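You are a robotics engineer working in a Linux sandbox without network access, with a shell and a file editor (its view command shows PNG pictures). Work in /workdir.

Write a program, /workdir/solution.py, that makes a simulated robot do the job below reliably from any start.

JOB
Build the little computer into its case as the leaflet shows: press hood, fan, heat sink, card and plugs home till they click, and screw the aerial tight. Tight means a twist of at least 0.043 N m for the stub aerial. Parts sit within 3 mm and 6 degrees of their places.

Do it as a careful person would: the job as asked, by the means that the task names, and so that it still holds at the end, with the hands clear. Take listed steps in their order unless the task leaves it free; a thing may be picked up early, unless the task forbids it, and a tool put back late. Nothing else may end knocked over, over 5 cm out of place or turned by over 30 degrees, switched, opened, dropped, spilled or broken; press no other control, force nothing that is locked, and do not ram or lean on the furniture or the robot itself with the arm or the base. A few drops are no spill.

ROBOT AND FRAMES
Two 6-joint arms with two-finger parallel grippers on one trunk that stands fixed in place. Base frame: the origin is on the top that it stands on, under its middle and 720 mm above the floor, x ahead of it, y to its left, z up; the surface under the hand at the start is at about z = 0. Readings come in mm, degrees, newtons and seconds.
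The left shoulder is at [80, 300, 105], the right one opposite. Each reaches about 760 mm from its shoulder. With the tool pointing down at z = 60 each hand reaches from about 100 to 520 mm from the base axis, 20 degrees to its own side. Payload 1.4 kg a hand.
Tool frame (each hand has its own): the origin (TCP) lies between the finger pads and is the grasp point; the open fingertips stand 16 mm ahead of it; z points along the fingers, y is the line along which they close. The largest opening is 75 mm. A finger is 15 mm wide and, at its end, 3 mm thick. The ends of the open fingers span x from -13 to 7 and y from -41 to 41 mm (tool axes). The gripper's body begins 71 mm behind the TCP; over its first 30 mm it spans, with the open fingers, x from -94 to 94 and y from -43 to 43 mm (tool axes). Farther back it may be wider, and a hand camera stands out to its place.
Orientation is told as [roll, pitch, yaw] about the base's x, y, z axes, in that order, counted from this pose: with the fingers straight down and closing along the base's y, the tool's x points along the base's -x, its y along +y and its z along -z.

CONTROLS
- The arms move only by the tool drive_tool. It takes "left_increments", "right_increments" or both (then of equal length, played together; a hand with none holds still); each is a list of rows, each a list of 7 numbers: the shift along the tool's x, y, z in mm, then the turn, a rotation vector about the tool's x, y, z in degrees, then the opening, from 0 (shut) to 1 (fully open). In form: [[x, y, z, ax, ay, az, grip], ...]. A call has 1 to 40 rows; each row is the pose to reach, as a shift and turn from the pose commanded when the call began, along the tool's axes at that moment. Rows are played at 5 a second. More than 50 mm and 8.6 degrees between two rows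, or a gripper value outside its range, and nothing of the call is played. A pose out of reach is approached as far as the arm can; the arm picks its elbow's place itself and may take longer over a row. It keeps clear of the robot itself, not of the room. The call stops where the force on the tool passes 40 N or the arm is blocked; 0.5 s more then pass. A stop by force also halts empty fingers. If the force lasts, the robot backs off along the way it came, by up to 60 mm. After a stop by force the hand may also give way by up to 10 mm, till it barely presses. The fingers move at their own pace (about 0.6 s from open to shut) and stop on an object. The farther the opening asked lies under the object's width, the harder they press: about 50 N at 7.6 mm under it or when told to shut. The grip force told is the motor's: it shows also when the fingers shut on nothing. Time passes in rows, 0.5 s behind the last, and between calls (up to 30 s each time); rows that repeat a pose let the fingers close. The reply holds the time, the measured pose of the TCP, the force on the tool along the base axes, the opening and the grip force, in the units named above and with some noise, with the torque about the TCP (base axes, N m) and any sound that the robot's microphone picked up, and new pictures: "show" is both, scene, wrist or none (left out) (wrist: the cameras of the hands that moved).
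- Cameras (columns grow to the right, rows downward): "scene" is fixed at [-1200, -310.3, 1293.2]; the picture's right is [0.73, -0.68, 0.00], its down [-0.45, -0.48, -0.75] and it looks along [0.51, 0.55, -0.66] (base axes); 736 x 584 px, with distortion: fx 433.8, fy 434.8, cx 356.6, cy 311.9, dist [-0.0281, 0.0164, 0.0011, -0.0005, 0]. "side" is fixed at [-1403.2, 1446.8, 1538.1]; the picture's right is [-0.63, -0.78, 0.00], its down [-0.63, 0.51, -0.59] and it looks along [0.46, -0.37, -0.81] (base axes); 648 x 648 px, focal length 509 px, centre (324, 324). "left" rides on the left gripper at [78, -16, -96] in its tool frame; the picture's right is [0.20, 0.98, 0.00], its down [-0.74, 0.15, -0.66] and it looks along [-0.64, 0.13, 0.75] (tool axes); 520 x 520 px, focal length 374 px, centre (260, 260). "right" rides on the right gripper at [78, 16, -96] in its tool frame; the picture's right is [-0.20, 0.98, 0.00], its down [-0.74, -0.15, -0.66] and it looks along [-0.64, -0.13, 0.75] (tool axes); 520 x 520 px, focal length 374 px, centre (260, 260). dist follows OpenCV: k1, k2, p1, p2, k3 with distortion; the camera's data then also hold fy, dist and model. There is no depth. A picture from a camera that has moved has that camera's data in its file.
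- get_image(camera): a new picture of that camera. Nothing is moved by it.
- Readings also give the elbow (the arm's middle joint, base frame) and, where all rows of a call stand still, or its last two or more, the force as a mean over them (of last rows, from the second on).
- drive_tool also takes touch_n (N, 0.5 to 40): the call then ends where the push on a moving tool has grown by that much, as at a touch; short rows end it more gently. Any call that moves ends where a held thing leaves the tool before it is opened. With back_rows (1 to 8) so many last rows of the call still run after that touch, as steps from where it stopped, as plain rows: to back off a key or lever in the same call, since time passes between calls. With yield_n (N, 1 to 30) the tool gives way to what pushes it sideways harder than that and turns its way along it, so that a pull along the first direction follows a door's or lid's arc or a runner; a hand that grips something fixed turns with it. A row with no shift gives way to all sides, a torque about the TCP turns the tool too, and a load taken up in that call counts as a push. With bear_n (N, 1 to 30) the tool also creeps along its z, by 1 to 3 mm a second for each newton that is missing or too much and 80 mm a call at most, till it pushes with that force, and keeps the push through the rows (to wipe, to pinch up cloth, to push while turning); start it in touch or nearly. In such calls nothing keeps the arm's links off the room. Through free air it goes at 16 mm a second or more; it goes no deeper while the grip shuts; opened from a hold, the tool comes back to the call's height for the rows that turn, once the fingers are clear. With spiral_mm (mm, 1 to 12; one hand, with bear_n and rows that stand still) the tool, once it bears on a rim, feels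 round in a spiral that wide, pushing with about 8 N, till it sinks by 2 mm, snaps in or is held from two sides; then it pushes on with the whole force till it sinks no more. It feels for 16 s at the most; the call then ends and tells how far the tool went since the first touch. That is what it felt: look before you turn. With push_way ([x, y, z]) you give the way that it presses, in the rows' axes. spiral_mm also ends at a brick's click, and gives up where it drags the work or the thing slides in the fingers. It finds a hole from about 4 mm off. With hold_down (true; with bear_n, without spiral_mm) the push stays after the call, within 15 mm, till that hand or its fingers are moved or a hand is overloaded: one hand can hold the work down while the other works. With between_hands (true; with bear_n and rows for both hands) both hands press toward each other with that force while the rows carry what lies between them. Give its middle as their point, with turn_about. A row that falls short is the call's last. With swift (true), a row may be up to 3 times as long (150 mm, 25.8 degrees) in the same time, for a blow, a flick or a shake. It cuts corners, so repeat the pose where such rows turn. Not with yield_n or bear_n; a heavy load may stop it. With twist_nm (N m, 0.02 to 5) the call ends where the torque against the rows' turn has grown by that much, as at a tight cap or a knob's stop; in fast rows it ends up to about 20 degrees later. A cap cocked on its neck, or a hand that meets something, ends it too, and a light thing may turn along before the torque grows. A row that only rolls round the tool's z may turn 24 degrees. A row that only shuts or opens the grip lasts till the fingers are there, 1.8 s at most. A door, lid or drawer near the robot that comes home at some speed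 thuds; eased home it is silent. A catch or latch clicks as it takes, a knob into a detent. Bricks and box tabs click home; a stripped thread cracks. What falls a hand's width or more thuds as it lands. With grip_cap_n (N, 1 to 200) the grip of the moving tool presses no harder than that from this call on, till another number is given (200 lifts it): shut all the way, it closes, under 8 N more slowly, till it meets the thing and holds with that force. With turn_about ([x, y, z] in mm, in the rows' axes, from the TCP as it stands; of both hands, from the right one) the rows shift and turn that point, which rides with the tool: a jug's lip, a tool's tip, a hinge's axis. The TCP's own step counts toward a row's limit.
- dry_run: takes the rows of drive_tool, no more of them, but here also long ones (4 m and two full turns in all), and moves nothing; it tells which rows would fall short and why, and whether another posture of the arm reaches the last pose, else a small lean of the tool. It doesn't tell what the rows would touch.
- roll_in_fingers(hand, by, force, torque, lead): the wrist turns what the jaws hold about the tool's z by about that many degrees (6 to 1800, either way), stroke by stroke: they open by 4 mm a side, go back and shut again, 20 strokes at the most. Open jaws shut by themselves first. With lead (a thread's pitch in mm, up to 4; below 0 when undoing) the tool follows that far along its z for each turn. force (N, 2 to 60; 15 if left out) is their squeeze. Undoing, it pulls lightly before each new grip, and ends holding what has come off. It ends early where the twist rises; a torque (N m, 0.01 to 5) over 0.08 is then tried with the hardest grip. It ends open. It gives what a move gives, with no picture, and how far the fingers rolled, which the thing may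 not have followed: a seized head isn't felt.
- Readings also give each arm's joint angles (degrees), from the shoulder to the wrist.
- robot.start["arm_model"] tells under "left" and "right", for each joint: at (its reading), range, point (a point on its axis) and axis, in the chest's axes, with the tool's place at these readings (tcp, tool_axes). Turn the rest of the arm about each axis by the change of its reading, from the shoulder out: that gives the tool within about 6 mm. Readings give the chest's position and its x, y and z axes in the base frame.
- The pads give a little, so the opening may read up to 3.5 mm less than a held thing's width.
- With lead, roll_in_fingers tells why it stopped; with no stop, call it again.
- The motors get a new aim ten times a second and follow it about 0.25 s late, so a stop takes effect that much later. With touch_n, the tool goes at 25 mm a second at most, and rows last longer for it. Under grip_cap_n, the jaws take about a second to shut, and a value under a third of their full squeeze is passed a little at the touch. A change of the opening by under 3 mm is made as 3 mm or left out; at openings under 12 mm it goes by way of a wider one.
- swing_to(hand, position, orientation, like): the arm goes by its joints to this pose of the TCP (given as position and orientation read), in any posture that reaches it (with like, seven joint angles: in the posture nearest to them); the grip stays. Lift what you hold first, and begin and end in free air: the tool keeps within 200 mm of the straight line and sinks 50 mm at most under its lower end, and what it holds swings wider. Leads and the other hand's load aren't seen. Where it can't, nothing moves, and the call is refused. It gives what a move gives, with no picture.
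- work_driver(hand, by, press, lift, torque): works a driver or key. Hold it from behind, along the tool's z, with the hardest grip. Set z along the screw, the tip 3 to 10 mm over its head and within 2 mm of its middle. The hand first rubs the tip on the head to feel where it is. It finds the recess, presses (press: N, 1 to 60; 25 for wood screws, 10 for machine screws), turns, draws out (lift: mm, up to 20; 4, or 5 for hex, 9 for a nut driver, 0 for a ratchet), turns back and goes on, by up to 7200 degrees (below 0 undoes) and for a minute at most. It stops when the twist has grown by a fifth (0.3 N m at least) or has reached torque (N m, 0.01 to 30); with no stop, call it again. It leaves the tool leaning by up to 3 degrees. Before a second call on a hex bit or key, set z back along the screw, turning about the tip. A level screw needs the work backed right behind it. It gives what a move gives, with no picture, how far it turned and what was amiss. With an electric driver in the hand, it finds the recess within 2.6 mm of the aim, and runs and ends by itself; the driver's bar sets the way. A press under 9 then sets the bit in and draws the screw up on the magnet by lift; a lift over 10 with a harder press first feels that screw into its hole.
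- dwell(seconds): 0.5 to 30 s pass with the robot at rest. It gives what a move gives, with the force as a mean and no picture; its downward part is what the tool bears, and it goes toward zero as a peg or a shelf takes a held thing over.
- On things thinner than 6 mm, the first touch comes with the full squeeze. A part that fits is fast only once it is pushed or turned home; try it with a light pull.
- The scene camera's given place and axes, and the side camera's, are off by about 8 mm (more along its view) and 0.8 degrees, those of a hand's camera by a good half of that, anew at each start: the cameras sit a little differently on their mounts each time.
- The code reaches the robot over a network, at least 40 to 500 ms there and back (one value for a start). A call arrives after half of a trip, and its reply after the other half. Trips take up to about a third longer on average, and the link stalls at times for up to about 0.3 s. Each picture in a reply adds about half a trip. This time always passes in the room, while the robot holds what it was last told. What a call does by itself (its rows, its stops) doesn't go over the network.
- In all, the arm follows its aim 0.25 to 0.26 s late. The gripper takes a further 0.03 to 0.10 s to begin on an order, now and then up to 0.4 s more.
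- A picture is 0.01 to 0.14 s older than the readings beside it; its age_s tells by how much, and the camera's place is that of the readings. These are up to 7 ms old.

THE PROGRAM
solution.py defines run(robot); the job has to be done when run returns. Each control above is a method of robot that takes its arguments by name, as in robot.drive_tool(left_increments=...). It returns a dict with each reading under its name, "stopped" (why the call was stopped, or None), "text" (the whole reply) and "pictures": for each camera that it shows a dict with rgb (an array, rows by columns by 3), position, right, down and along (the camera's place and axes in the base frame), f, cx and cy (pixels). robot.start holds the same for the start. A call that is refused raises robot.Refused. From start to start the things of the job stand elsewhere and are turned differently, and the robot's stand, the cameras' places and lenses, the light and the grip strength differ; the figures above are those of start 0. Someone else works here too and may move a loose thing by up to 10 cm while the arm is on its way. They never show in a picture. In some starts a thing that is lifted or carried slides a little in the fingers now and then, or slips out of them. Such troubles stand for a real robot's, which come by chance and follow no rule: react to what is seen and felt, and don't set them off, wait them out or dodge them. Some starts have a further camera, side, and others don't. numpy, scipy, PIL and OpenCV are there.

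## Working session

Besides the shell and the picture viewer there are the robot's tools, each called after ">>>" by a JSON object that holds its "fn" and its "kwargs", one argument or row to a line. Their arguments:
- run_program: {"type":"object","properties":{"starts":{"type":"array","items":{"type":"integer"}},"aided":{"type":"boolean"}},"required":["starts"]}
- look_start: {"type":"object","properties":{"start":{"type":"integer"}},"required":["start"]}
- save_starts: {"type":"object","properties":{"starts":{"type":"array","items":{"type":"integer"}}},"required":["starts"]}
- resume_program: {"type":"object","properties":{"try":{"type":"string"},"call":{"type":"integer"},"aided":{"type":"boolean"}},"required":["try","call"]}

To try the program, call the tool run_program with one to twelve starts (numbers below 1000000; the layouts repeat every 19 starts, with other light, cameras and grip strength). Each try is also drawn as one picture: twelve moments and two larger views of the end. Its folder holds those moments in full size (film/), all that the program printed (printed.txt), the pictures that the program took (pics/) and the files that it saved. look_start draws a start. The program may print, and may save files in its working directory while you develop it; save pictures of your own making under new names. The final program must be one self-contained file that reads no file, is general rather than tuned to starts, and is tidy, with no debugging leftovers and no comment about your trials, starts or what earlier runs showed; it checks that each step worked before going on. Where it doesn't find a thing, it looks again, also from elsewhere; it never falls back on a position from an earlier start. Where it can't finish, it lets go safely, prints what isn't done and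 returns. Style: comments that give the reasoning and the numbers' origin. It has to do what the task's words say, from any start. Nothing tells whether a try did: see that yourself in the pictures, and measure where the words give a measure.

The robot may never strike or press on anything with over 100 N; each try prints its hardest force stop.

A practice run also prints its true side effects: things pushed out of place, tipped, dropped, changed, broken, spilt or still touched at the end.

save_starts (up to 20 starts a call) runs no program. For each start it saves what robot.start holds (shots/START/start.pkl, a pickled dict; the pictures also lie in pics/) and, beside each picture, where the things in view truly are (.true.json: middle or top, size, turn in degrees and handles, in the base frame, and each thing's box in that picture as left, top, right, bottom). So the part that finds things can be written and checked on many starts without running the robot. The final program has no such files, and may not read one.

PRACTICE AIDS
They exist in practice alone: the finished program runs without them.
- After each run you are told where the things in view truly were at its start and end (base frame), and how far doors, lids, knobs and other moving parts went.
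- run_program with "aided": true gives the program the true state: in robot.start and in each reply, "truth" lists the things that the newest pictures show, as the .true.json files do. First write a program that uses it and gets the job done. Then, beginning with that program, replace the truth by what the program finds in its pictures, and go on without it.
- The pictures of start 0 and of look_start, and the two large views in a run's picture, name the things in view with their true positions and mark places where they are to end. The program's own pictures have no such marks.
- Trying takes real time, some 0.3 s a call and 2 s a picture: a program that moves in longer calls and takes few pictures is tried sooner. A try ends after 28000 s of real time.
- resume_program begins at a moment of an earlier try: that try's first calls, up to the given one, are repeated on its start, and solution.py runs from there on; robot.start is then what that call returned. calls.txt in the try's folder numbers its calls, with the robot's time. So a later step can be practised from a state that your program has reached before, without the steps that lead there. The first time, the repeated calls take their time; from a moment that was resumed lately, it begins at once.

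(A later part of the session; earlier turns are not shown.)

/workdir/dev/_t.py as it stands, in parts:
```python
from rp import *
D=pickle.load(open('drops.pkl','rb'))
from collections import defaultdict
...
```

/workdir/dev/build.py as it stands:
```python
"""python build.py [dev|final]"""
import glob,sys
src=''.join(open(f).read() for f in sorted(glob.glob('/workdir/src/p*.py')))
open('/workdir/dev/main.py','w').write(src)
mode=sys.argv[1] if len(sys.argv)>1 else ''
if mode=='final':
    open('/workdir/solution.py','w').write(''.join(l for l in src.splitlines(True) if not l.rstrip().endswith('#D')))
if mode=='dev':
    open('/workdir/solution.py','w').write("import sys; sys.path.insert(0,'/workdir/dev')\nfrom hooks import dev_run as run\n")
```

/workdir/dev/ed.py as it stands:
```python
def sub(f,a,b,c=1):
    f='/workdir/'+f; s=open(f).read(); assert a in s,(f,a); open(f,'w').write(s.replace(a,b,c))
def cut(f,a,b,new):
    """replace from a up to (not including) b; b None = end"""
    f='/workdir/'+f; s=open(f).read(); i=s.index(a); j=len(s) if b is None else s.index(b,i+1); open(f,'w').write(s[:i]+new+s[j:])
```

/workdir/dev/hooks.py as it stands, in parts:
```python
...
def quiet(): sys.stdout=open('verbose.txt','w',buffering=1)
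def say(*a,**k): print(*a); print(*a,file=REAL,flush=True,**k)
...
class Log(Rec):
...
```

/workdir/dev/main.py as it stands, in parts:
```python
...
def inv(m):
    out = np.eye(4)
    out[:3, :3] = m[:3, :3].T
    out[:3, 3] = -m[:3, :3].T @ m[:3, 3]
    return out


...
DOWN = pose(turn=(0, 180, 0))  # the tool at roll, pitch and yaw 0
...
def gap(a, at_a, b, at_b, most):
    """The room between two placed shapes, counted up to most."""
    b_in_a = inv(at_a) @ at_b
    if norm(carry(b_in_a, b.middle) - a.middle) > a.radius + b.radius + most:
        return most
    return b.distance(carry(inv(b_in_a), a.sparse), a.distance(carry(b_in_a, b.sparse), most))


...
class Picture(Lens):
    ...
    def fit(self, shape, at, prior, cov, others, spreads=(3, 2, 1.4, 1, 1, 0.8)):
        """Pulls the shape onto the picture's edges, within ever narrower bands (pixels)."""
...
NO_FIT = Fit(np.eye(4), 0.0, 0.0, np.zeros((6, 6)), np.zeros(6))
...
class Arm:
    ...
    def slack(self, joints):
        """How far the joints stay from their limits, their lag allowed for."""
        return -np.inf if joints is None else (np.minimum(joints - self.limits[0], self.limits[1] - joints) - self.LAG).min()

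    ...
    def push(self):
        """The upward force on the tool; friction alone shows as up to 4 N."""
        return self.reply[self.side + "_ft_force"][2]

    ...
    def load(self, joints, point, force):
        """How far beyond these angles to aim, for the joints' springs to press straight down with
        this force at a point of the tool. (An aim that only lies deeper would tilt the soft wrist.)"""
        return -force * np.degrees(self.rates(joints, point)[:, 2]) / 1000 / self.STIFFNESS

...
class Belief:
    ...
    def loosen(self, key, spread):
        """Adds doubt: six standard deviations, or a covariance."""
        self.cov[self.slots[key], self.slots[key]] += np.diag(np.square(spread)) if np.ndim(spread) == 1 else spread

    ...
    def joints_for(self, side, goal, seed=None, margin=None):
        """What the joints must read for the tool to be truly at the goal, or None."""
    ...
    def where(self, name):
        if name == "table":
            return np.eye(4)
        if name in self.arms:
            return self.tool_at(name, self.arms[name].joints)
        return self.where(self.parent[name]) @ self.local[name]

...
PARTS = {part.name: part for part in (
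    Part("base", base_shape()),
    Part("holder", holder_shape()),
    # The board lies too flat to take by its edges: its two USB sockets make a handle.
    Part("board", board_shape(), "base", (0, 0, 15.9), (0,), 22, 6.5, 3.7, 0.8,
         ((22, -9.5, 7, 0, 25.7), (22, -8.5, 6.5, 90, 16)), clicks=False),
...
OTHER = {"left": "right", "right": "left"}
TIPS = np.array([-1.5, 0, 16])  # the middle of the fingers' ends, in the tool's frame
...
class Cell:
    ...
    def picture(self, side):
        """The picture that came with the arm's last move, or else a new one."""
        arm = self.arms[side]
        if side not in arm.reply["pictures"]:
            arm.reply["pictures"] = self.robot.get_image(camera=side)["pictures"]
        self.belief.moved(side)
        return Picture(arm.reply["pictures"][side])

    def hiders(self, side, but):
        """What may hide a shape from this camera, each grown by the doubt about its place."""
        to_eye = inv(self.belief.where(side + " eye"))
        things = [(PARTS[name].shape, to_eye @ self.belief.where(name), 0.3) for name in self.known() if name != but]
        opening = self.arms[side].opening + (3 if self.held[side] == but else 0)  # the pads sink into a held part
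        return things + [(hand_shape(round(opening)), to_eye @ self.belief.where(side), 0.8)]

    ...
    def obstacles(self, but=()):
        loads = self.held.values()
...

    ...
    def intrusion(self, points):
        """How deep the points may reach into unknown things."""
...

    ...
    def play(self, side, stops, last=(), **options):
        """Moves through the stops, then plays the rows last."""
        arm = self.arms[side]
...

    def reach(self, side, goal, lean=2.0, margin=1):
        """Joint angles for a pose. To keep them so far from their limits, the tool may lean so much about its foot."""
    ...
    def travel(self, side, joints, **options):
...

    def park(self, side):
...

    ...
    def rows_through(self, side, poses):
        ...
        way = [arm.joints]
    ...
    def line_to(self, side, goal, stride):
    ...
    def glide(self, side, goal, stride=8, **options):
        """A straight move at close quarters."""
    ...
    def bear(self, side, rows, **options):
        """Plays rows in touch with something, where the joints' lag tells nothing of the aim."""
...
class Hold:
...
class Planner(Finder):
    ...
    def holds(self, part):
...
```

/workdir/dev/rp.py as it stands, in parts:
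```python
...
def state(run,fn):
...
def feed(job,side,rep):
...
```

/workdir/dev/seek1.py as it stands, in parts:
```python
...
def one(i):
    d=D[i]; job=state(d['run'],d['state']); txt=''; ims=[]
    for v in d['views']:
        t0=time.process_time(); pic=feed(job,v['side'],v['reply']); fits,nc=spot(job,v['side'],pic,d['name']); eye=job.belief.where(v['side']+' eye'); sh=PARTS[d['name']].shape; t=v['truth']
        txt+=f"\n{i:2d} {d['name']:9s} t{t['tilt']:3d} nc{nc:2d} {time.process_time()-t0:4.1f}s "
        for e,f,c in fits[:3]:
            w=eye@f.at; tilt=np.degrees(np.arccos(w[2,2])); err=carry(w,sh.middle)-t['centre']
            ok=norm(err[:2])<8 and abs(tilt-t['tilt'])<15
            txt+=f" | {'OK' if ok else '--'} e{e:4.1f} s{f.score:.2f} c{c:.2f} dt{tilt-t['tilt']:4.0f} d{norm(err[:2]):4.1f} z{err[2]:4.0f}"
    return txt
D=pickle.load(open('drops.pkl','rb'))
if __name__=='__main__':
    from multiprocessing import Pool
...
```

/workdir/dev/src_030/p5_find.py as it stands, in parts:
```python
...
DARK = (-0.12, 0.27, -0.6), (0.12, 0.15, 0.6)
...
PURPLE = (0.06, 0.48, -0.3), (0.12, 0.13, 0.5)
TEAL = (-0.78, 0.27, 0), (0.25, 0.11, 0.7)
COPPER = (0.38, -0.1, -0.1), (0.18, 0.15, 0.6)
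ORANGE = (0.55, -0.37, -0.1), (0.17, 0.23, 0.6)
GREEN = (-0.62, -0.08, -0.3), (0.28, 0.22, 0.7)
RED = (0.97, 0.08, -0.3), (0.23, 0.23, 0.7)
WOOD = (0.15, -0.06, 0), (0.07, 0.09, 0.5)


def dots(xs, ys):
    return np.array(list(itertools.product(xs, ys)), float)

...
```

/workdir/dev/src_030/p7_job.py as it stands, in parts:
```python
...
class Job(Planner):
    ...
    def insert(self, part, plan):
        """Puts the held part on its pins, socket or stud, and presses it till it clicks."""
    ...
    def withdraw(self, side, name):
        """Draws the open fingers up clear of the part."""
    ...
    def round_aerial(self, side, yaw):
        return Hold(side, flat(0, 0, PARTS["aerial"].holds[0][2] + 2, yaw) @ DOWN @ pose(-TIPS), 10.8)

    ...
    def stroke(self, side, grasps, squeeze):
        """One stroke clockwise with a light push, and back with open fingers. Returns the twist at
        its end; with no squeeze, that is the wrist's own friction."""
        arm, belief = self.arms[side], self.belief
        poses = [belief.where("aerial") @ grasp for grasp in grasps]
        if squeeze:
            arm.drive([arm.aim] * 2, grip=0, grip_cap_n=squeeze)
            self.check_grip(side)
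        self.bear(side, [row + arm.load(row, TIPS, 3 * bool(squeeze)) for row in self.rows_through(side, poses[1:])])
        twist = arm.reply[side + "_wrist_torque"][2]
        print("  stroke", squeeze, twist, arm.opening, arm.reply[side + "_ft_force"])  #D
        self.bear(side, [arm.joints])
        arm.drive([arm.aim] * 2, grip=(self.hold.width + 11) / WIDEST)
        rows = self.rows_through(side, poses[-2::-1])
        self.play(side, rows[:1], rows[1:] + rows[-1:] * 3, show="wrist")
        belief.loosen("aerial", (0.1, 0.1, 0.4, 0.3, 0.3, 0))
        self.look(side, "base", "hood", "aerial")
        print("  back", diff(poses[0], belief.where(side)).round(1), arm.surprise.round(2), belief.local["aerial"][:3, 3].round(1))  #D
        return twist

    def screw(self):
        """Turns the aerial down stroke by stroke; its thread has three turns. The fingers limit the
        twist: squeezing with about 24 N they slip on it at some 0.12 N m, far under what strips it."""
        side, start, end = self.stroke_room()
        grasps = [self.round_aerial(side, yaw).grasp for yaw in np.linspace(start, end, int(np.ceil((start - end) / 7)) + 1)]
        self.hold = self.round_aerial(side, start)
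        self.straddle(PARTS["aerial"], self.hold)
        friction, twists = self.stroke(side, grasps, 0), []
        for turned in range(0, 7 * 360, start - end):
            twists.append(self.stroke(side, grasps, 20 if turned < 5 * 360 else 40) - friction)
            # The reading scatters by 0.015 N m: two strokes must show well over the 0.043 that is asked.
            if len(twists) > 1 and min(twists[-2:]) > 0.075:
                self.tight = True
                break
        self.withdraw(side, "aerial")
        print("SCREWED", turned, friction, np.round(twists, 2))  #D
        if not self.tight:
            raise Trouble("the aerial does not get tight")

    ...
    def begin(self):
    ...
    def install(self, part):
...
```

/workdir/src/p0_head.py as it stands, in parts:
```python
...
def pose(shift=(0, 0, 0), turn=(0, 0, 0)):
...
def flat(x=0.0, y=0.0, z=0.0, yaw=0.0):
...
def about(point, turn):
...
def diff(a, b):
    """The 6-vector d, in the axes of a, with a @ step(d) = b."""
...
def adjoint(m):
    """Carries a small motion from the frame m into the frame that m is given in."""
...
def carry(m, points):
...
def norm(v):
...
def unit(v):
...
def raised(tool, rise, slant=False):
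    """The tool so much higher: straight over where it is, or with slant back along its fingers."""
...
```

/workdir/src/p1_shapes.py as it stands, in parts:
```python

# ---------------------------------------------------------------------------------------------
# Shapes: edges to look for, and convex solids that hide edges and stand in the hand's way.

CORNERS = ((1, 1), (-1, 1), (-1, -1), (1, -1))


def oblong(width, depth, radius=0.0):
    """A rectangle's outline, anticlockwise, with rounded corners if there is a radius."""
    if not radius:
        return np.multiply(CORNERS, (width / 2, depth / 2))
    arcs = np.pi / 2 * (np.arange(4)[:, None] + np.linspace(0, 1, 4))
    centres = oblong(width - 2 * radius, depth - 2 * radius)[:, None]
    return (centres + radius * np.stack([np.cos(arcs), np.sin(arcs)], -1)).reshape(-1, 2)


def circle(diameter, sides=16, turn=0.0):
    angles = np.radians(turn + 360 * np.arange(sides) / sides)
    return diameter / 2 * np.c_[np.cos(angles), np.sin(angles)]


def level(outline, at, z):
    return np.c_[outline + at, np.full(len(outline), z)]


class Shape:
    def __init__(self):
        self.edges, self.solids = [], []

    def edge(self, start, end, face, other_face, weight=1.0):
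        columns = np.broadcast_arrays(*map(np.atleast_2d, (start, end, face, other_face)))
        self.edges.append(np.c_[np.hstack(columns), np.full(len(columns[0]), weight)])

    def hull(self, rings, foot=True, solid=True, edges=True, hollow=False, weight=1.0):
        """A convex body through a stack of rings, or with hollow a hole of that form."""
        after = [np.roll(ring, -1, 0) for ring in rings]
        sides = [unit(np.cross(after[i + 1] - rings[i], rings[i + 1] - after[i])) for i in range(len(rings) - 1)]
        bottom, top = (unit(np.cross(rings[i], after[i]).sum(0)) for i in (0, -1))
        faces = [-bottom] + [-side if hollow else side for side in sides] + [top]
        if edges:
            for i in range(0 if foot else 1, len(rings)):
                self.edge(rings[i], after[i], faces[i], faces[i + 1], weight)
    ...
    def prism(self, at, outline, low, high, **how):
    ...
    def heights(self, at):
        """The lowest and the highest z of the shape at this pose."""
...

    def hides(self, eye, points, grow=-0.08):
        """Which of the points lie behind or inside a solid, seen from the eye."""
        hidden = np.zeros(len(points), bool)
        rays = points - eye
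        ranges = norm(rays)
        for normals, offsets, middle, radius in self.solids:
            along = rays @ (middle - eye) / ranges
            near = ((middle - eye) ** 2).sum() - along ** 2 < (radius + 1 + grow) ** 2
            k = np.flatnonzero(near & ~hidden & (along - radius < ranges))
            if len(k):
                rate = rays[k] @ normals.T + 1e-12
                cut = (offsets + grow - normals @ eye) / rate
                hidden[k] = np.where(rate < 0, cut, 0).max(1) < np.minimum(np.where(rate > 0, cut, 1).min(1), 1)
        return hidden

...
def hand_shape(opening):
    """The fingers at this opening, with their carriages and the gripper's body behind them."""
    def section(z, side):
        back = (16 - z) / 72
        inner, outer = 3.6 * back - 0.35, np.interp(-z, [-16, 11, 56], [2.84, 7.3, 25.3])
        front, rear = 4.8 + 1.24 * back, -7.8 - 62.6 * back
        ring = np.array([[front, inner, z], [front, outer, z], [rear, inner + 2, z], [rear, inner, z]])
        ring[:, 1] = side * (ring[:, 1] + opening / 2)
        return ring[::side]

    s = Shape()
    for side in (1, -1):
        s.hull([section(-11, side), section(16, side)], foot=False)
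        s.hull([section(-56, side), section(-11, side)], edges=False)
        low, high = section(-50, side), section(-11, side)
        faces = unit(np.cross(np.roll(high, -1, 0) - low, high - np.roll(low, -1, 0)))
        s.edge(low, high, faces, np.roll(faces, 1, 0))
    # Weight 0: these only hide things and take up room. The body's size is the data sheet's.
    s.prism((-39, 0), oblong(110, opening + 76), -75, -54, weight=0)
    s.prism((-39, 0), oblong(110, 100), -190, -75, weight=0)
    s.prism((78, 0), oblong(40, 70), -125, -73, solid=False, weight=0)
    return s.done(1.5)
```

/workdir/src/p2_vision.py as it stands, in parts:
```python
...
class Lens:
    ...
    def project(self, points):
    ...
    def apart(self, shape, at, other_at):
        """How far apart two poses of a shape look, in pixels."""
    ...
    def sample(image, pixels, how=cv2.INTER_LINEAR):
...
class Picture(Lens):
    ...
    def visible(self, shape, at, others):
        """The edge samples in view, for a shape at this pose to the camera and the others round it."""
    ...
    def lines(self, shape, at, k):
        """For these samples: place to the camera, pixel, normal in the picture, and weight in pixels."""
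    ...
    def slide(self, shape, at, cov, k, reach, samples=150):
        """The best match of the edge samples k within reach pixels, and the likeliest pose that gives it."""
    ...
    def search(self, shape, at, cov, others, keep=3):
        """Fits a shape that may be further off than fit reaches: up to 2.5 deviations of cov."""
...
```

```bash
cd /workdir/dev; cat > probe4.py <<'E'
"""How low can the fingertips go at large leans?"""
import sys,time,random; sys.path.insert(0,'/workdir/dev')
from hooks import *
def run(robot):
    quiet(); robot=Log(robot); job=Job(robot); install(job); job.begin(); b=job.belief
    things=job.obstacles()
    for lean in (0,35,42,48,55,-35,-42,-48,-55):
        done=False
        for side,x,y,yaw in itertools.product(job.arms,range(200,440,40),range(-400,401,40),range(0,360,30)):
            g=flat(x,y,0,yaw)@DOWN@pose(turn=(0,lean,0))@pose(-TIPS)
            if abs(y)>330 or job.intrusion(carry(pose((0,0,10))@g,hand_shape(30).sparse))>-5: continue
            js=[b.joints_for(side,raised(g,h)) for h in (5,60)]
            if min(job.arms[side].slack(j) for j in js)<8 or min(gap(hand_shape(30),g,*o,30) for o in things)<25: continue
            try:
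                job.park(OTHER[side]); job.travel(side,job.reach(side,raised(g,100)),grip=0.4); job.glide(side,raised(g,55))
            except Trouble as e: continue
            arm=job.arms[side]; out=[]
            for h in range(50,-12,-5):
                rows=job.line_to(side,raised(g,h),5); job.bear(side,rows+rows[-1:]*2)
                z=carry(b.where(side),TIPS)[2]; out.append((round(z,1),arm.push()))
                if z>h+3.5 or arm.push()>7: break
            T=b.where(side); P=carry(T,hand_shape(30).sparse)
            say(lean,side,(x,y,yaw),'lean',np.degrees(np.arccos(-T[2,2])).round(1),'xz',T[2,0].round(2),out[-3:],'model low',P[:,2].min().round(1),hand_shape(30).sparse[P[:,2].argmin()].round(), arm.reply[side+'_wrist_torque'])
            job.glide(side,raised(g,80)); done=True; break
        if not done: say(lean,'none')
E
echo "import sys; sys.path.insert(0,'/workdir/dev')
from probe4 import run" > ../solution.py; cat > _e.py <<'E'
from ed import *
f='src/p7_job.py'
sub(f,'''        return Hold(side, flat(0, 0, PARTS["aerial"].holds[0][2] + 2, yaw) @ DOWN @ pose(-TIPS), 10.8)''',
'''        """A hold 2 mm further from the fingers' straight edge than usual: once tight, the aerial tends to roll off it."""
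        return Hold(side, flat(0, 0, PARTS["aerial"].holds[0][2] + 2, yaw) @ DOWN @ pose((2, 0, 0) - TIPS), 10.8)''')
sub(f,'''its end; with no squeeze, that is the wrist's own friction."""''','''its end, or None if the fingers have come off; with no squeeze, that is the wrist's own friction."""''')
sub(f,'''        self.bear(side, [row + arm.load(row, TIPS, 3 * bool(squeeze)) for row in self.rows_through(side, poses[1:])])
        twist = arm.reply[side + "_wrist_torque"][2]
''','''        whole = self.bear(side, [row + arm.load(row, TIPS, 3 * bool(squeeze)) for row in self.rows_through(side, poses[1:])])
        twist = arm.reply[side + "_wrist_torque"][2] if whole and arm.opening > self.hold.width - 2.5 else None
''')
sub(f,'''        self.play(side, rows[:1], rows[1:] + rows[-1:] * 3, show="wrist")
        belief.loosen("aerial"''','''        self.play(side, rows, rows[-1:] * 3, show="wrist")
        belief.loosen("aerial"''')
cut(f,'''        friction, twists = self.stroke''','''        self.withdraw(side, "aerial")''','''        # The wrist's friction is 0.035 N m as a rule, and each reading scatters by 0.015. So two of
        # the last three strokes must show well over the 0.043 that is asked.
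        friction, twists = max(self.stroke(side, grasps, 0) or 0, 0.035), []
        for turned in range(0, 8 * 360, start - end):
            twist = self.stroke(side, grasps, 20 if turned < 6 * 360 else 40)
            twists += [] if twist is None else [twist - friction]
            if len(twists) > 1 and min(twists[-1], max(twists[-3:-1])) > 0.075:
                self.tight = True
                break
''')
E
cat ed.py; python _e.py && python build.py; grep -n -A22 "def screw" ../src/p7_job.py
```

```text
def sub(f,a,b,c=1):
    f='/workdir/'+f; s=open(f).read(); assert a in s,(f,a); open(f,'w').write(s.replace(a,b,c))
def cut(f,a,b,new):
    """replace from a up to (not including) b; b None = end"""
    f='/workdir/'+f; s=open(f).read(); i=s.index(a); j=len(s) if b is None else s.index(b,i+1); open(f,'w').write(s[:i]+new+s[j:])
303:    def screw(self):
304-        """Turns the aerial down stroke by stroke; its thread has three turns. The fingers limit the
305-        twist: squeezing with about 24 N they slip on it at some 0.12 N m, far under what strips it."""
306-        side, start, end = self.stroke_room()
307-        grasps = [self.round_aerial(side, yaw).grasp for yaw in np.linspace(start, end, int(np.ceil((start - end) / 7)) + 1)]
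308-        self.hold = self.round_aerial(side, start)
309-        self.straddle(PARTS["aerial"], self.hold)
310-        # The wrist's friction is 0.035 N m as a rule, and each reading scatters by 0.015. So two of
311-        # the last three strokes must show well over the 0.043 that is asked.
312-        friction, twists = max(self.stroke(side, grasps, 0) or 0, 0.035), []
313-        for turned in range(0, 8 * 360, start - end):
314-            twist = self.stroke(side, grasps, 20 if turned < 6 * 360 else 40)
315-            twists += [] if twist is None else [twist - friction]
316-            if len(twists) > 1 and min(twists[-1], max(twists[-3:-1])) > 0.075:
317-                self.tight = True
318-                break
319-        self.withdraw(side, "aerial")
320-        print("SCREWED", turned, friction, np.round(twists, 2))  #D
321-        if not self.tight:
322-            raise Trouble("the aerial does not get tight")
323-
324-    # --- From the first look to the last.
325-
```

>>> {"fn": "run_program", "kwargs": {
  "starts": [247],
  "aided": true
}}

```text
start 247: the program ran to its end; ended at 261 s after 236 calls; force stops 0; side effects: none; picture: runs/032_start247/film.png
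truly, at the start (base frame, mm): case base middle [347.0, 18.0, 12.0], turned -91.0 degrees; computer board middle [77.0, 140.0, 9.0], turned 129.0 degrees; heat sink middle [415.0, 247.0, 9.0], turned -121.0 degrees; servo card middle [214.0, 29.0, 13.0], turned 20.0 degrees; case hood middle [297.0, 203.0, 22.0], turned 93.0 degrees; cooling fan middle [159.0, -54.0, 8.0], turned -70.0 degrees; stub aerial middle [311.0, -218.0, 58.0], turned -99.0 degrees; trackball receiver middle [272.0, -209.0, 37.0], turned -99.0 degrees; memory stick middle [281.0, -154.0, 41.0], turned -99.0 degrees; wrist rest middle [307.0, 430.0, 12.0], turned 0.0 degrees; plug holder middle [296.0, -185.0, 11.0], turned -99.0 degrees; small dish middle [232.0, 345.0, 11.0], turned -90.0 degrees; trackball ball middle [221.0, -330.0, 25.0], turned 10.0 degrees; small dish middle [221.0, -330.0, 11.0], turned -92.0 degrees; leaflet middle [533.0, -109.0, 118.0], turned -90.0 degrees; key cap middle [347.0, 520.0, 8.0], turned -90.0 degrees
truly, at the end (base frame, mm): case base middle [347.0, 18.0, 12.0], turned -91.0 degrees; computer board middle [77.0, 140.0, 9.0], turned 129.0 degrees; heat sink middle [415.0, 247.0, 9.0], turned -121.0 degrees; servo card middle [214.0, 29.0, 13.0], turned 20.0 degrees; case hood middle [297.0, 203.0, 22.0], turned 93.0 degrees; cooling fan middle [159.0, -54.0, 8.0], turned -70.0 degrees; stub aerial middle [311.0, -218.0, 58.0], turned -99.0 degrees; trackball receiver middle [272.0, -209.0, 37.0], turned -99.0 degrees; memory stick middle [281.0, -154.0, 41.0], turned -99.0 degrees; trackball ball middle [221.0, -330.0, 25.0], turned 10.0 degrees; small dish middle [221.0, -330.0, 11.0], turned -92.0 degrees; plug holder middle [296.0, -185.0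, 11.0], turned -99.0 degrees; leaflet middle [533.0, -109.0, 118.0], turned -90.0 degrees
0 left (200, 120, 210) lean 0.5 xz 0.01 [(np.float64(5.4), 1.3), (np.float64(3.2), 6.2), (np.float64(3.0), 11.5)] model low 2.9 [-7. 17. 16.] [-0.05, 0.08, -0.02]
35 right (320, -320, 240) lean 35.4 xz 0.58 [(np.float64(15.8), 2.7), (np.float64(10.8), 2.5), (np.float64(9.6), 5.7)] model low 5.9 [ -8. -16.  16.] [-0.13, 0.09, -0.03]
42 right (320, -280, 270) lean 42.0 xz 0.67 [(np.float64(27.2), 2.2), (np.float64(21.0), 2.1), (np.float64(19.0), 4.2)] model low 8.9 [-94.  52. -54.] [-0.34, 0.04, -0.08]
48 right (320, -280, 270) lean 48.1 xz 0.74 [(np.float64(35.6), 2.1), (np.float64(31.2), 3.7), (np.float64(31.0), 5.4)] model low 8.7 [-94.  52. -54.] [-0.57, -0.03, -0.1]
55 right (360, -280, 270) lean 55.2 xz 0.82 [(np.float64(52.2), 1.2), (np.float64(47.2), 1.6), (np.float64(45.2), 4.1)] model low 9.3 [-94. -51. -54.] [-0.48, 0.05, -0.05]
-35 left (200, -200, 330) lean 35.7 xz -0.58 [(np.float64(26.8), 2.6), (np.float64(22.3), 2.8), (np.float64(19.7), 2.3)] model low 15.9 [ 5. 15. 16.] [0.08, 0.02, 0.02]
-42 left (200, -200, 330) lean 42.2 xz -0.67 [(np.float64(53.7), 2.2)] model low 49.5 [ 5. 15. 16.] [0.09, 0.03, -0.03]
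-48 left (200, -200, 330) lean 48.5 xz -0.75 [(np.float64(54.8), 1.6)] model low 39.2 [ 98.  31. -73.] [0.1, -0.03, -0.01]
-55 left (200, -280, 300) lean 55.4 xz -0.82 [(np.float64(56.4), 1.0)] model low 25.1 [ 98.  31. -73.] [0.1, 0.02, 0.01]
```

```bash
cd /workdir/dev; sed -i 's/for lean in (0,35,42,48,55,-35,-42,-48,-55):/for lean in (0,-35,-42,-48,-55,-62):/; s/if z>h+3.5 or arm.push()>7: break/if len(out)>2 and z>out[-3][0]-2.5 or arm.push()>9: break/; s/for h in range(50,-12,-5)/for h in range(50,-22,-5)/; s/out.append((round(z,1),arm.push()))/out.append((float(round(z,1)),arm.push()))/' probe4.py
```

```text
(no output)
```

>>> {"fn": "run_program", "kwargs": {
  "starts": [247],
  "aided": true
}}

```text
start 247: the program ran to its end; ended at 214 s after 185 calls; force stops 0; side effects: none; picture: runs/033_start247/film.png
truly, at the start (base frame, mm): case base middle [347.0, 18.0, 12.0], turned -91.0 degrees; computer board middle [77.0, 140.0, 9.0], turned 129.0 degrees; heat sink middle [415.0, 247.0, 9.0], turned -121.0 degrees; servo card middle [214.0, 29.0, 13.0], turned 20.0 degrees; case hood middle [297.0, 203.0, 22.0], turned 93.0 degrees; cooling fan middle [159.0, -54.0, 8.0], turned -70.0 degrees; stub aerial middle [311.0, -218.0, 58.0], turned -99.0 degrees; trackball receiver middle [272.0, -209.0, 37.0], turned -99.0 degrees; memory stick middle [281.0, -154.0, 41.0], turned -99.0 degrees; wrist rest middle [307.0, 430.0, 12.0], turned 0.0 degrees; plug holder middle [296.0, -185.0, 11.0], turned -99.0 degrees; small dish middle [232.0, 345.0, 11.0], turned -90.0 degrees; trackball ball middle [221.0, -330.0, 25.0], turned 10.0 degrees; small dish middle [221.0, -330.0, 11.0], turned -92.0 degrees; leaflet middle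 [533.0, -109.0, 118.0], turned -90.0 degrees; key cap middle [347.0, 520.0, 8.0], turned -90.0 degrees
truly, at the end (base frame, mm): case base middle [347.0, 18.0, 12.0], turned -91.0 degrees; computer board middle [77.0, 140.0, 9.0], turned 129.0 degrees; heat sink middle [415.0, 247.0, 9.0], turned -121.0 degrees; servo card middle [214.0, 29.0, 13.0], turned 20.0 degrees; case hood middle [297.0, 203.0, 22.0], turned 93.0 degrees; cooling fan middle [159.0, -54.0, 8.0], turned -70.0 degrees; stub aerial middle [311.0, -218.0, 58.0], turned -99.0 degrees; trackball receiver middle [272.0, -209.0, 37.0], turned -99.0 degrees; memory stick middle [281.0, -154.0, 41.0], turned -99.0 degrees; trackball ball middle [221.0, -330.0, 25.0], turned 10.0 degrees; small dish middle [221.0, -331.0, 11.0], turned -91.0 degrees; plug holder middle [296.0, -185.0, 11.0], turned -99.0 degrees; leaflet middle [533.0, -109.0, 118.0], turned -90.0 degrees
0 left (200, -40, 30) lean 0.2 xz -0.0 [(7.0, 1.7), (3.5, 5.4), (3.5, 9.5)] model low 3.5 [ 5. 15. 16.] [0.1, -0.07, 0.0]
-35 none
-42 left (200, -280, 300) lean 42.2 xz -0.67 [(40.4, 0.1), (40.3, -1.1), (39.5, 0.8)] model low 35.2 [ 5. 15. 16.] [0.09, 0.0, 0.01]
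-48 left (200, -280, 300) lean 49.1 xz -0.76 [(11.6, 2.4), (10.2, 5.1), (10.0, 5.6)] model low -6.9 [ 98.  31. -73.] [0.2, 0.01, 0.0]
-55 left (200, -280, 300) lean 55.5 xz -0.82 [(21.9, 2.1), (18.8, 6.2), (18.5, 9.6)] model low -13.1 [ 98. -33. -73.] [1.45, 0.77, -0.1]
-62 left (200, -280, 300) lean 62.6 xz -0.89 [(38.5, 5.6), (38.2, 8.1), (38.0, 11.1)] model low -9.4 [ 98.  31. -73.] [1.63, 0.89, -0.18]
```

```bash
cd /workdir/dev; cat > _e.py <<'E'
from ed import *
f='src/p1_shapes.py'
sub(f,'''    # Weight 0: these only hide things and take up room. The body's size is the data sheet's.
    s.prism((-39, 0), oblong(110, opening + 76), -75, -54, weight=0)
''','''    # Weight 0: the carriages, the body and the camera only hide things and take up room.
    s.prism((-39, 0), oblong(110, opening + 76), -75, -50, weight=0)
''')
sub(f,'''    s.prism((78, 0), oblong(40, 70), -125, -73, solid=False, weight=0)
''','''    s.hull([level(oblong(size, 70), (58 + size / 2, 0), z) for z, size in ((-125, 42), (-98, 42), (-73, 22))], solid=False, weight=0)
''')
f='src/p5_find.py'
sub(f,'''WOOD = (0.15, -0.06, 0), (0.07, 0.09, 0.5)
''','''WOOD = (0.15, -0.06, 0), (0.07, 0.09, 0.5)
WHITE = (-0.1, 0.22, 0.85), (0.08, 0.12, 0.4)
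COLOURS = {"board": [PURPLE], "heat sink": [COPPER], "card": [GREEN, DARK], "hood": [TEAL],
           "fan": [ORANGE, DARK], "aerial": [DARK], "receiver": [WHITE], "stick": [RED]}
''')
open('/workdir/src/p5z_seek.py','w').write('''

# ---------------------------------------------------------------------------------------------
# Finding a part that has fallen: it may lie any way up, or lean on something.

class Search:
    """One picture, searched for a part in any pose. Poses are to the camera."""

    def __init__(self, picture, eye, part, others):
        self.picture, self.eye, self.part, self.shape, self.others = picture, eye, part, part.shape, others
        self.colour = np.max([picture.likeness(colour) for colour in COLOURS[part.name]], 0)

    def weight(self, at, pixels):
        """What a match of the edges is worth: more for long edges, the right colour between them, and a pose on the table."""
        inner = carry(at, 0.4 * self.shape.middle + 0.6 * self.shape.sparse)
        tint = self.picture.sample(self.colour, self.picture.project(inner)[None]).mean()
        return np.sqrt(pixels) * min(tint + 0.1, 0.6) * np.interp(self.shape.heights(self.eye @ at)[0], (-25, -5, 5, 50), (0.5, 1, 1, 0.7))

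    def evidence(self, fit):
        return (fit.score - 0.3) * self.weight(fit.at, fit.pixels) if fit.score else 0.0

    def rate(self, at, reach):
        k = self.picture.visible(self.shape, at, self.others)
        votes, at = self.picture.slide(self.shape, at, np.diag([1, 1, 1, 1e-6, 1e-6, 1e-6]), k, reach, 80)
        return votes * self.weight(at, self.picture.lines(self.shape, at, k)[3].sum()), at

    def patches(self):
        """The places on the table, up to 330 mm away, that show one of the part's colours."""
        pixels = dots(*(range(10, size - 5, 10) for size in self.picture.size))
        rays = np.c_[(pixels - self.picture.centre) / self.picture.focal, np.ones(len(pixels))]
        points = rays * ((10 - self.eye[2, 3]) / np.minimum(rays @ self.eye[2, :3], -0.2))[:, None]
        hand, at, _ = self.others[-1]
        likeness = self.picture.sample(cv2.blur(self.colour, (15, 15)), pixels[None])[0]
        likeness *= (norm(points) < 330) & ~hand.hides(inv(at)[:3, 3], carry(inv(at), points), 2)
        while likeness.max() > 0.4:
            near = norm(points - points[likeness.argmax()]) < max(self.shape.radius, 25)
            yield carry(self.eye, np.average(points, 0, likeness * near))[:2]
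            likeness *= ~near

    def lying(self):
        """The part flat on the table on each of its faces, at yaws 12 degrees apart."""
        distinct = 360 // len(self.part.turns)
        faces = [(pose(turn=(tilt, 0, 0)), distinct) for tilt in (0, 180)]
        faces += [(pose(turn=(90, 0, 0)) @ flat(yaw=roll), 360) for roll in range(0, distinct, 90)]
        return [flat(yaw=yaw) @ self.shape.resting(face) for face, yaws in faces for yaw in range(0, yaws, 12)]

    def leaders(self, rated, count):
        """The best few poses that differ from each other."""
        kept, middle = [], pose(self.shape.middle)
        for merit, at in sorted(rated, key=lambda pair: -pair[0]):
            if len(kept) < count and all((norm(diff(other @ middle, at @ middle).reshape(2, 3)) > (6, 12)).any() for _, other in kept):
                kept.append((merit, at))
        return kept

    def best(self):
        """Slides each flat pose over each patch; the best are tilted in ever finer steps, and then fitted."""
        lying, turns = self.lying(), [unit(np.array(turn)) for turn in itertools.product((-1, 0, 1), repeat=3) if any(turn)]
        rated = [self.rate(inv(self.eye) @ flat(*place) @ at, int(15 + 0.8 * self.shape.radius)) for place in self.patches() for at in lying]
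        for angle, count in ((14, 8), (10, 6), (5, 5)):
            rated = self.leaders(rated, count)
            for _, at in list(rated):
                middle = carry(at, self.shape.middle)
                rated += [self.rate(move @ at, 8) for move in [about(middle, angle * turn) for turn in turns] + [pose(middle * s) for s in (-0.05, 0.05)]]
        fits, to_origin = [NO_FIT], adjoint(pose(self.shape.middle))
        for _, at in self.leaders(rated, 4):
            ray = np.r_[unit(inv(at)[:3, 3] - self.shape.middle), 0, 0, 0]
            cov = to_origin @ (np.diag([4, 4, 4, 25, 25, 25]) + 36 * np.outer(ray, ray)) @ to_origin.T
            fits.append(self.picture.search(self.shape, at, cov, self.others))
        self.fits = sorted(fits, key=lambda fit: -self.evidence(fit))  #D
        return max(fits, key=self.evidence)
''')
sub('src/p1_shapes.py','''    def hides(self, eye''','''    def resting(self, at):
        """The same attitude, with the shape's middle over the origin and its lowest point on the table."""
        return pose(-np.r_[carry(at, self.middle)[:2], self.heights(at)[0]]) @ at

    def hides(self, eye''')
E
python _e.py && python build.py dev
cat > seek2.py <<'E'
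from rp import *
import time
def one(i):
    d=D[i]; job=state(d['run'],d['state']); txt=''; oks=[]
    for v in d['views']:
        t0=time.process_time(); pic=feed(job,v['side'],v['reply']); eye=job.belief.where(v['side']+' eye'); sh=PARTS[d['name']].shape; t=v['truth']
        S=Search(pic,eye,PARTS[d['name']],job.hiders(v['side'],d['name'])); S.best(); nc=len(list(S.patches()))
        txt+=f"\n{i:2d} {d['name']:9s} t{t['tilt']:3d} nc{nc:2d} {time.process_time()-t0:4.1f}s "
        for f in S.fits[:2]:
            w=eye@f.at; tilt=np.degrees(np.arccos(w[2,2])); err=carry(w,sh.middle)-t['centre']
            ok=norm(err[:2])<16 and abs(tilt-t['tilt'])<15
            txt+=f" | {'OK' if ok else '--'} e{S.evidence(f):4.1f} s{f.score:.2f} dt{tilt-t['tilt']:4.0f} d{norm(err[:2]):4.1f} z{err[2]:4.0f}"
    return txt
D=pickle.load(open('drops.pkl','rb'))
if __name__=='__main__':
    from multiprocessing import Pool
    ids=[int(a) for a in sys.argv[1:]] or sorted((i for i in range(60) if i not in (13,21,29,37,44,51,17,25,33,12,19,27)),key=lambda i:D[i]['name'])
    with Pool(2) as p:
        for t in p.imap(one,ids): print(t,end='',flush=True)
E
time python seek2.py
```

```text
 0 aerial    t100 nc 4  1.7s  | OK e 4.4 s0.64 dt   3 d 9.0 z   7 | OK e 4.3 s0.64 dt   4 d 9.2 z   7
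 0 aerial    t100 nc 3  1.6s  | OK e 4.2 s0.64 dt   2 d10.1 z   7 | OK e 4.2 s0.64 dt   1 d10.3 z   6
 7 aerial    t 90 nc 4  1.8s  | OK e 5.5 s0.74 dt   6 d14.0 z   3 | OK e 5.4 s0.74 dt   5 d13.8 z   2
 7 aerial    t 90 nc 7  1.9s  | OK e 5.8 s0.76 dt  -5 d15.4 z   8 | OK e 5.8 s0.76 dt  -5 d15.4 z   8
14 aerial    t 90 nc 9  2.0s  | OK e 5.8 s0.77 dt   3 d 5.7 z   3 | OK e 5.8 s0.76 dt   3 d 5.8 z   3
14 aerial    t 90 nc 5  1.7s  | OK e 5.2 s0.72 dt  -4 d 3.3 z   4 | OK e 5.2 s0.72 dt  -4 d 3.3 z   4
22 aerial    t 99 nc 4  1.6s  | OK e 4.8 s0.68 dt   2 d 5.1 z   5 | OK e 4.7 s0.68 dt   2 d 5.1 z   5
22 aerial    t 99 nc 2  1.5s  | OK e 5.7 s0.75 dt   2 d 3.1 z   3 | OK e 5.7 s0.75 dt   1 d 3.1 z   3
30 aerial    t 90 nc 7  1.9s  | OK e 3.9 s0.62 dt   2 d 7.7 z  -3 | OK e 3.4 s0.64 dt  -4 d 8.2 z  -7
30 aerial    t 90 nc 8  1.9s  | -- e 0.0 s0.00 dt  48 d51.7 z 164 | -- e 0.0 s0.00 dt  48 d51.7 z 164
38 aerial    t  0 nc 4  1.7s  | -- e 1.0 s0.44 dt 111 d61.6 z -44 | -- e 1.0 s0.44 dt 111 d63.6 z -46
38 aerial    t  0 nc 4  1.8s  | OK e 4.6 s0.73 dt   1 d 7.3 z  -2 | OK e 4.6 s0.73 dt   0 d 6.6 z  -0
45 aerial    t  0 nc 8  2.0s  | OK e 3.4 s0.72 dt   1 d 3.2 z  -0 | OK e 3.4 s0.71 dt   1 d 3.3 z  -0
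45 aerial    t  0 nc 4  1.8s  | OK e 3.3 s0.64 dt   1 d 7.3 z   2 | OK e 3.2 s0.64 dt   1 d 7.9 z   1
52 aerial    t111 nc 1  1.5s  | -- e 0.8 s0.37 dt -29 d11.3 z -20 | -- e 0.7 s0.37 dt -18 d16.7 z -26
52 aerial    t111 nc 1  1.7s  | OK e 3.5 s0.59 dt   2 d 2.9 z   8 | OK e 3.5 s0.59 dt   2 d 2.9 z   8
20 board     t  0 nc 2  3.1s  | OK e 6.8 s0.58 dt   1 d11.5 z   0 | OK e 6.8 s0.57 dt   1 d11.5 z   0
20 board     t  0 nc 2  3.2s  | OK e 7.5 s0.60 dt   0 d12.4 z  -0 | OK e 7.5 s0.60 dt   0 d12.4 z  -0
28 board     t  8 nc 2  3.2s  | OK e11.2 s0.73 dt   1 d 3.9 z   1 | OK e11.2 s0.73 dt   1 d 3.9 z   1
28 board     t  8 nc 3  3.8s  | OK e 9.7 s0.68 dt   1 d 4.9 z   1 | OK e 9.7 s0.68 dt   1 d 4.9 z   1
36 board     t 11 nc 1  2.8s  | OK e 5.1 s0.68 dt  -0 d 7.4 z   2 | OK e 5.1 s0.68 dt  -0 d 7.4 z   2
36 board     t 11 nc 2  3.3s  | OK e 8.1 s0.61 dt  -0 d 9.6 z   2 | OK e 8.1 s0.61 dt  -0 d 9.6 z   2
58 board     t  0 nc 2  3.1s  | OK e10.3 s0.71 dt   0 d 8.5 z  -0 | OK e10.3 s0.71 dt   0 d 8.5 z  -0
58 board     t  0 nc 2  3.2s  | OK e10.1 s0.70 dt   0 d10.6 z  -0 | OK e10.1 s0.69 dt   0 d10.6 z  -0
 4 card      t 97 nc14  4.3s  | OK e 5.6 s0.68 dt  -4 d 6.4 z  -1 | OK e 5.6 s0.68 dt  -4 d 6.4 z  -1
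 4 card      t 97 nc19  5.3s  | OK e 5.8 s0.69 dt  -2 d 8.4 z  -0 | OK e 5.8 s0.69 dt  -2 d 8.5 z  -0
11 card      t  0 nc18  5.2s  | OK e 5.3 s0.67 dt   1 d 3.9 z  -1 | OK e 5.2 s0.67 dt   0 d 3.9 z  -1
11 card      t  0 nc12  4.0s  | OK e 4.8 s0.64 dt   0 d 3.4 z   1 | -- e 2.9 s0.54 dt  84 d156.3 z   3
18 card      t  0 nc18  5.1s  | OK e 3.1 s0.53 dt   1 d 7.1 z  -3 | OK e 3.1 s0.53 dt   1 d 7.3 z  -2
18 card      t  0 nc24  6.4s  | -- e 5.8 s0.91 dt  77 d89.7 z -14 | OK e 3.0 s0.53 dt   0 d12.2 z  -3
26 card      t 97 nc15  4.3s  | OK e 5.2 s0.65 dt  -4 d 6.3 z  -0 | OK e 5.1 s0.64 dt  -4 d 6.3 z  -0
26 card      t 97 nc12  3.8s  | OK e 5.1 s0.67 dt   1 d 3.5 z  -0 | OK e 5.1 s0.67 dt   2 d 3.4 z  -0
34 card      t180 nc14  4.6s  | OK e 6.0 s0.88 dt  -7 d10.3 z   0 | OK e 5.9 s0.87 dt  -6 d10.5 z   1
34 card      t180 nc13  4.3s  | OK e 5.5 s0.71 dt  -1 d12.8 z   1 | -- e 2.0 s0.46 dt -94 d121.9 z -11
42 card      t  0 nc14  4.5s  | -- e 5.0 s0.88 dt  68 d56.9 z -10 | OK e 4.0 s0.79 dt   0 d 1.2 z  -3
42 card      t  0 nc 8  3.5s  | OK e 3.0 s0.52 dt   0 d 5.2 z  -2 | OK e 3.0 s0.52 dt   0 d 5.2 z  -2
49 card      t  0 nc 6  2.9s  | OK e 4.5 s0.63 dt   0 d10.5 z  -2 | OK e 4.5 s0.63 dt   0 d10.5 z  -2
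49 card      t  0 nc 8  3.3s  | -- e 1.5 s0.47 dt  90 d100.3 z   5 | -- e 0.6 s0.35 dt  87 d93.2 z  13
56 card      t 69 nc17  5.4s  | OK e 6.4 s0.87 dt   3 d 7.4 z  -1 | OK e 6.4 s0.87 dt   3 d 7.4 z  -1
56 card      t 69 nc11  4.0s  | OK e 5.9 s0.71 dt  -0 d 5.0 z   2 | OK e 5.9 s0.71 dt  -0 d 5.0 z   2
 5 fan       t  0 nc17  3.0s  | OK e 8.2 s0.84 dt   0 d 7.8 z  -0 | OK e 8.2 s0.84 dt   0 d 7.8 z  -0
 5 fan       t  0 nc19  3.2s  | OK e 8.0 s0.83 dt   1 d 8.3 z   0 | OK e 8.0 s0.83 dt   1 d 8.3 z   0
35 fan       t 28 nc19  3.2s  | OK e 8.3 s0.93 dt  -0 d 7.8 z   1 | OK e 8.3 s0.93 dt  -0 d 7.7 z   1
35 fan       t 28 nc12  2.5s  | OK e 7.3 s0.86 dt  -0 d 8.6 z   1 | OK e 7.3 s0.86 dt  -0 d 8.6 z   1
43 fan       t  0 nc16  2.9s  | OK e 6.9 s0.75 dt   1 d 1.1 z  -2 | OK e 6.9 s0.75 dt   1 d 1.2 z  -2
43 fan       t  0 nc12  2.6s  | OK e 8.0 s0.82 dt   0 d 3.8 z  -1 | OK e 8.0 s0.82 dt   0 d 3.8 z  -1
50 fan       t 90 nc10  2.4s  | OK e 4.8 s0.79 dt  -1 d10.8 z   1 | OK e 4.2 s0.64 dt   0 d10.8 z   1
50 fan       t 90 nc10  2.5s  | OK e 5.0 s0.86 dt  -0 d10.2 z   2 | OK e 5.0 s0.86 dt   0 d10.3 z   2
57 fan       t  0 nc11  2.7s  | OK e 8.7 s0.89 dt   1 d 6.0 z  -1 | OK e 8.7 s0.89 dt   1 d 6.0 z  -1
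57 fan       t  0 nc 8  2.4s  | OK e 7.3 s0.79 dt   1 d 4.8 z  -0 | OK e 7.3 s0.79 dt   1 d 4.8 z  -0
 3 heat sink t  0 nc 1  2.5s  | OK e 7.1 s0.74 dt   1 d10.4 z   2 | OK e 7.1 s0.74 dt   1 d10.4 z   2
 3 heat sink t  0 nc 1  2.5s  | OK e 5.9 s0.67 dt   0 d11.9 z   1 | OK e 5.9 s0.67 dt   0 d11.9 z   1
10 heat sink t  0 nc 1  2.7s  | OK e 5.8 s0.65 dt   0 d 8.0 z  -0 | OK e 5.7 s0.65 dt   0 d 8.0 z  -0
10 heat sink t  0 nc 3  3.0s  | OK e 7.1 s0.73 dt   1 d 6.2 z   0 | OK e 7.1 s0.74 dt   1 d 6.2 z   1
41 heat sink t 90 nc 5  3.1s  | OK e 3.1 s0.54 dt  -2 d 3.9 z   2 | OK e 3.0 s0.53 dt  -1 d 3.3 z  -1
41 heat sink t 90 nc 7  3.6s  | -- e 3.8 s0.64 dt  16 d 4.7 z   4 | -- e 3.7 s0.64 dt  16 d 7.8 z  -1
48 heat sink t  0 nc 2  2.8s  | OK e 6.7 s0.71 dt   0 d10.7 z   2 | OK e 6.7 s0.71 dt   0 d10.7 z   2
48 heat sink t  0 nc 1  2.7s  | OK e 5.0 s0.62 dt   2 d11.3 z   0 | OK e 5.0 s0.62 dt   2 d11.2 z   0
55 heat sink t180 nc 1  2.2s  | OK e 4.8 s0.73 dt  -4 d 7.3 z  -2 | -- e 1.6 s0.42 dt -87 d15.6 z  23
55 heat sink t180 nc 2  2.4s  | OK e 4.3 s0.66 dt  -2 d 9.2 z  -1 | -- e 1.9 s0.47 dt -78 d12.7 z  -9
 6 hood      t  0 nc 3  5.3s  | -- e 3.4 s0.46 dt 171 d12.2 z  25 | -- e 3.4 s0.46 dt 171 d12.2 z  25
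 6 hood      t  0 nc 4  6.2s  | -- e 1.0 s0.36 dt   9 d27.6 z  -4 | -- e 0.6 s0.33 dt 171 d20.6 z  24
59 hood      t  0 nc 3  4.9s  | OK e12.0 s0.80 dt   1 d 7.9 z   2 | OK e12.0 s0.80 dt   1 d 7.9 z   2
59 hood      t  0 nc 3  5.5s  | OK e11.5 s0.73 dt   0 d 8.4 z   2 | OK e11.5 s0.73 dt   0 d 8.4 z   2
 1 receiver  t  0 nc 1  1.7s  | -- e 2.4 s0.61 dt 157 d 2.8 z   2 | -- e 1.6 s0.61 dt 158 d11.4 z -20
 1 receiver  t  0 nc 4  2.3s  | OK e 4.2 s0.76 dt   0 d13.4 z   1 | OK e 4.2 s0.76 dt   1 d13.7 z   0
 8 receiver  t 90 nc15  4.5s  | OK e 4.6 s0.73 dt   1 d 6.7 z   3 | OK e 4.4 s0.72 dt   0 d 6.8 z   2
 8 receiver  t 90 nc13  3.9s  | OK e 4.5 s0.73 dt  -0 d 3.5 z  -1 | OK e 4.5 s0.73 dt  -1 d 3.4 z  -1
15 receiver  t 90 nc 5  2.5s  | OK e 4.3 s0.71 dt  -4 d 2.3 z  -2 | OK e 3.9 s0.67 dt   1 d 0.4 z   5
15 receiver  t 90 nc 7  2.9s  | OK e 4.9 s0.78 dt  -2 d 0.6 z  -0 | OK e 4.9 s0.78 dt  -1 d 0.9 z  -1
23 receiver  t 90 nc 9  3.1s  | OK e 4.9 s0.79 dt  -2 d 6.1 z   3 | OK e 4.9 s0.79 dt  -3 d 6.0 z   3
23 receiver  t 90 nc 6  2.5s  | -- e 3.0 s0.75 dt -17 d64.4 z  -7 | -- e 2.9 s0.74 dt   7 d61.7 z  -6
31 receiver  t109 nc 3  1.9s  | OK e 5.0 s0.78 dt   5 d 9.6 z   2 | OK e 4.8 s0.76 dt   2 d 9.2 z   3
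31 receiver  t109 nc 6  2.6s  | OK e 5.7 s0.85 dt  -2 d 7.5 z  -2 | OK e 5.7 s0.85 dt  -2 d 7.5 z  -2
39 receiver  t121 nc 3  2.0s  | OK e 4.5 s0.78 dt   2 d 3.6 z  -6 | OK e 4.0 s0.76 dt  -2 d 4.1 z  -8
39 receiver  t121 nc 2  1.9s  | OK e 4.7 s0.74 dt   1 d 5.1 z   1 | OK e 4.7 s0.74 dt   1 d 5.1 z   1
46 receiver  t  0 nc17  5.0s  | -- e 2.5 s0.59 dt  95 d77.2 z -16 | -- e 2.5 s0.58 dt  95 d75.0 z -16
46 receiver  t  0 nc12  4.0s  | OK e 2.7 s0.68 dt   0 d 9.9 z  -0 | OK e 2.7 s0.68 dt   0 d 9.6 z   0
53 receiver  t 90 nc 4  2.3s  | OK e 3.9 s0.68 dt  -1 d 2.6 z  -2 | OK e 3.8 s0.69 dt  -4 d 3.3 z  -5
53 receiver  t 90 nc 2  1.9s  | OK e 4.7 s0.76 dt  -4 d 2.6 z   1 | OK e 4.6 s0.75 dt  -3 d 2.6 z   1
 2 stick     t 90 nc 2  1.9s  | OK e 4.0 s0.67 dt   3 d 9.7 z   5 | OK e 4.0 s0.67 dt   4 d 9.9 z   5
 2 stick     t 90 nc 2  1.9s  | OK e 3.2 s0.78 dt  10 d 9.2 z -14 | OK e 3.0 s0.77 dt  11 d 9.2 z -15
 9 stick     t 90 nc 2  1.9s  | OK e 4.0 s0.68 dt  -1 d 7.1 z  -1 | OK e 3.9 s0.68 dt  -1 d 7.1 z  -1
 9 stick     t 90 nc 1  1.6s  | OK e 4.2 s0.67 dt  -2 d 4.2 z  -0 | OK e 4.1 s0.68 dt  -1 d 4.2 z  -0
16 stick     t100 nc 2  1.9s  | OK e 3.5 s0.66 dt  -4 d 7.6 z  -6 | OK e 3.4 s0.66 dt  -3 d 6.9 z  -4
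16 stick     t100 nc 2  1.9s  | OK e 4.9 s0.79 dt   0 d 1.2 z  -3 | OK e 4.9 s0.79 dt   1 d 1.2 z  -3
24 stick     t  0 nc 1  1.7s  | OK e 3.7 s0.71 dt   2 d 9.8 z  -6 | OK e 3.7 s0.71 dt   2 d 9.6 z  -6
24 stick     t  0 nc 1  1.8s  | OK e 4.2 s0.75 dt   1 d 3.2 z  -4 | OK e 4.1 s0.74 dt   1 d 3.2 z  -4
32 stick     t 90 nc 1  1.5s  | OK e 5.2 s0.78 dt  -3 d 8.9 z  -1 | OK e 5.1 s0.78 dt  -3 d 8.9 z  -1
32 stick     t 90 nc 2  1.8s  | OK e 4.7 s0.74 dt   2 d 9.7 z  -1 | OK e 4.7 s0.74 dt   2 d 9.7 z  -1
40 stick     t 90 nc 1  1.7s  | OK e 3.5 s0.64 dt  -0 d 1.1 z  -3 | OK e 3.0 s0.60 dt  -7 d 1.3 z  -2
40 stick     t 90 nc 1  1.7s  | OK e 4.3 s0.72 dt  -0 d 6.3 z  -3 | OK e 4.3 s0.72 dt   1 d 5.8 z  -2
47 stick     t 90 nc 2  1.7s  | OK e 4.1 s0.69 dt  -2 d 1.3 z  -2 | OK e 4.0 s0.66 dt  -1 d 0.7 z  -1
47 stick     t 90 nc 2  1.8s  | OK e 2.9 s0.60 dt   0 d 5.7 z  -3 | OK e 2.7 s0.58 dt   1 d 6.1 z  -4
54 stick     t 90 nc 3  2.2s  | OK e 4.7 s0.73 dt   9 d 4.9 z  -0 | OK e 4.7 s0.73 dt   9 d 4.9 z  -0
54 stick     t 90 nc 1  1.8s  | OK e 4.1 s0.68 dt  -1 d 3.2 z  -2 | OK e 4.1 s0.68 dt  -2 d 3.0 z  -3
real	2m20.317s
user	4m35.949s
sys	0m0.950s
```

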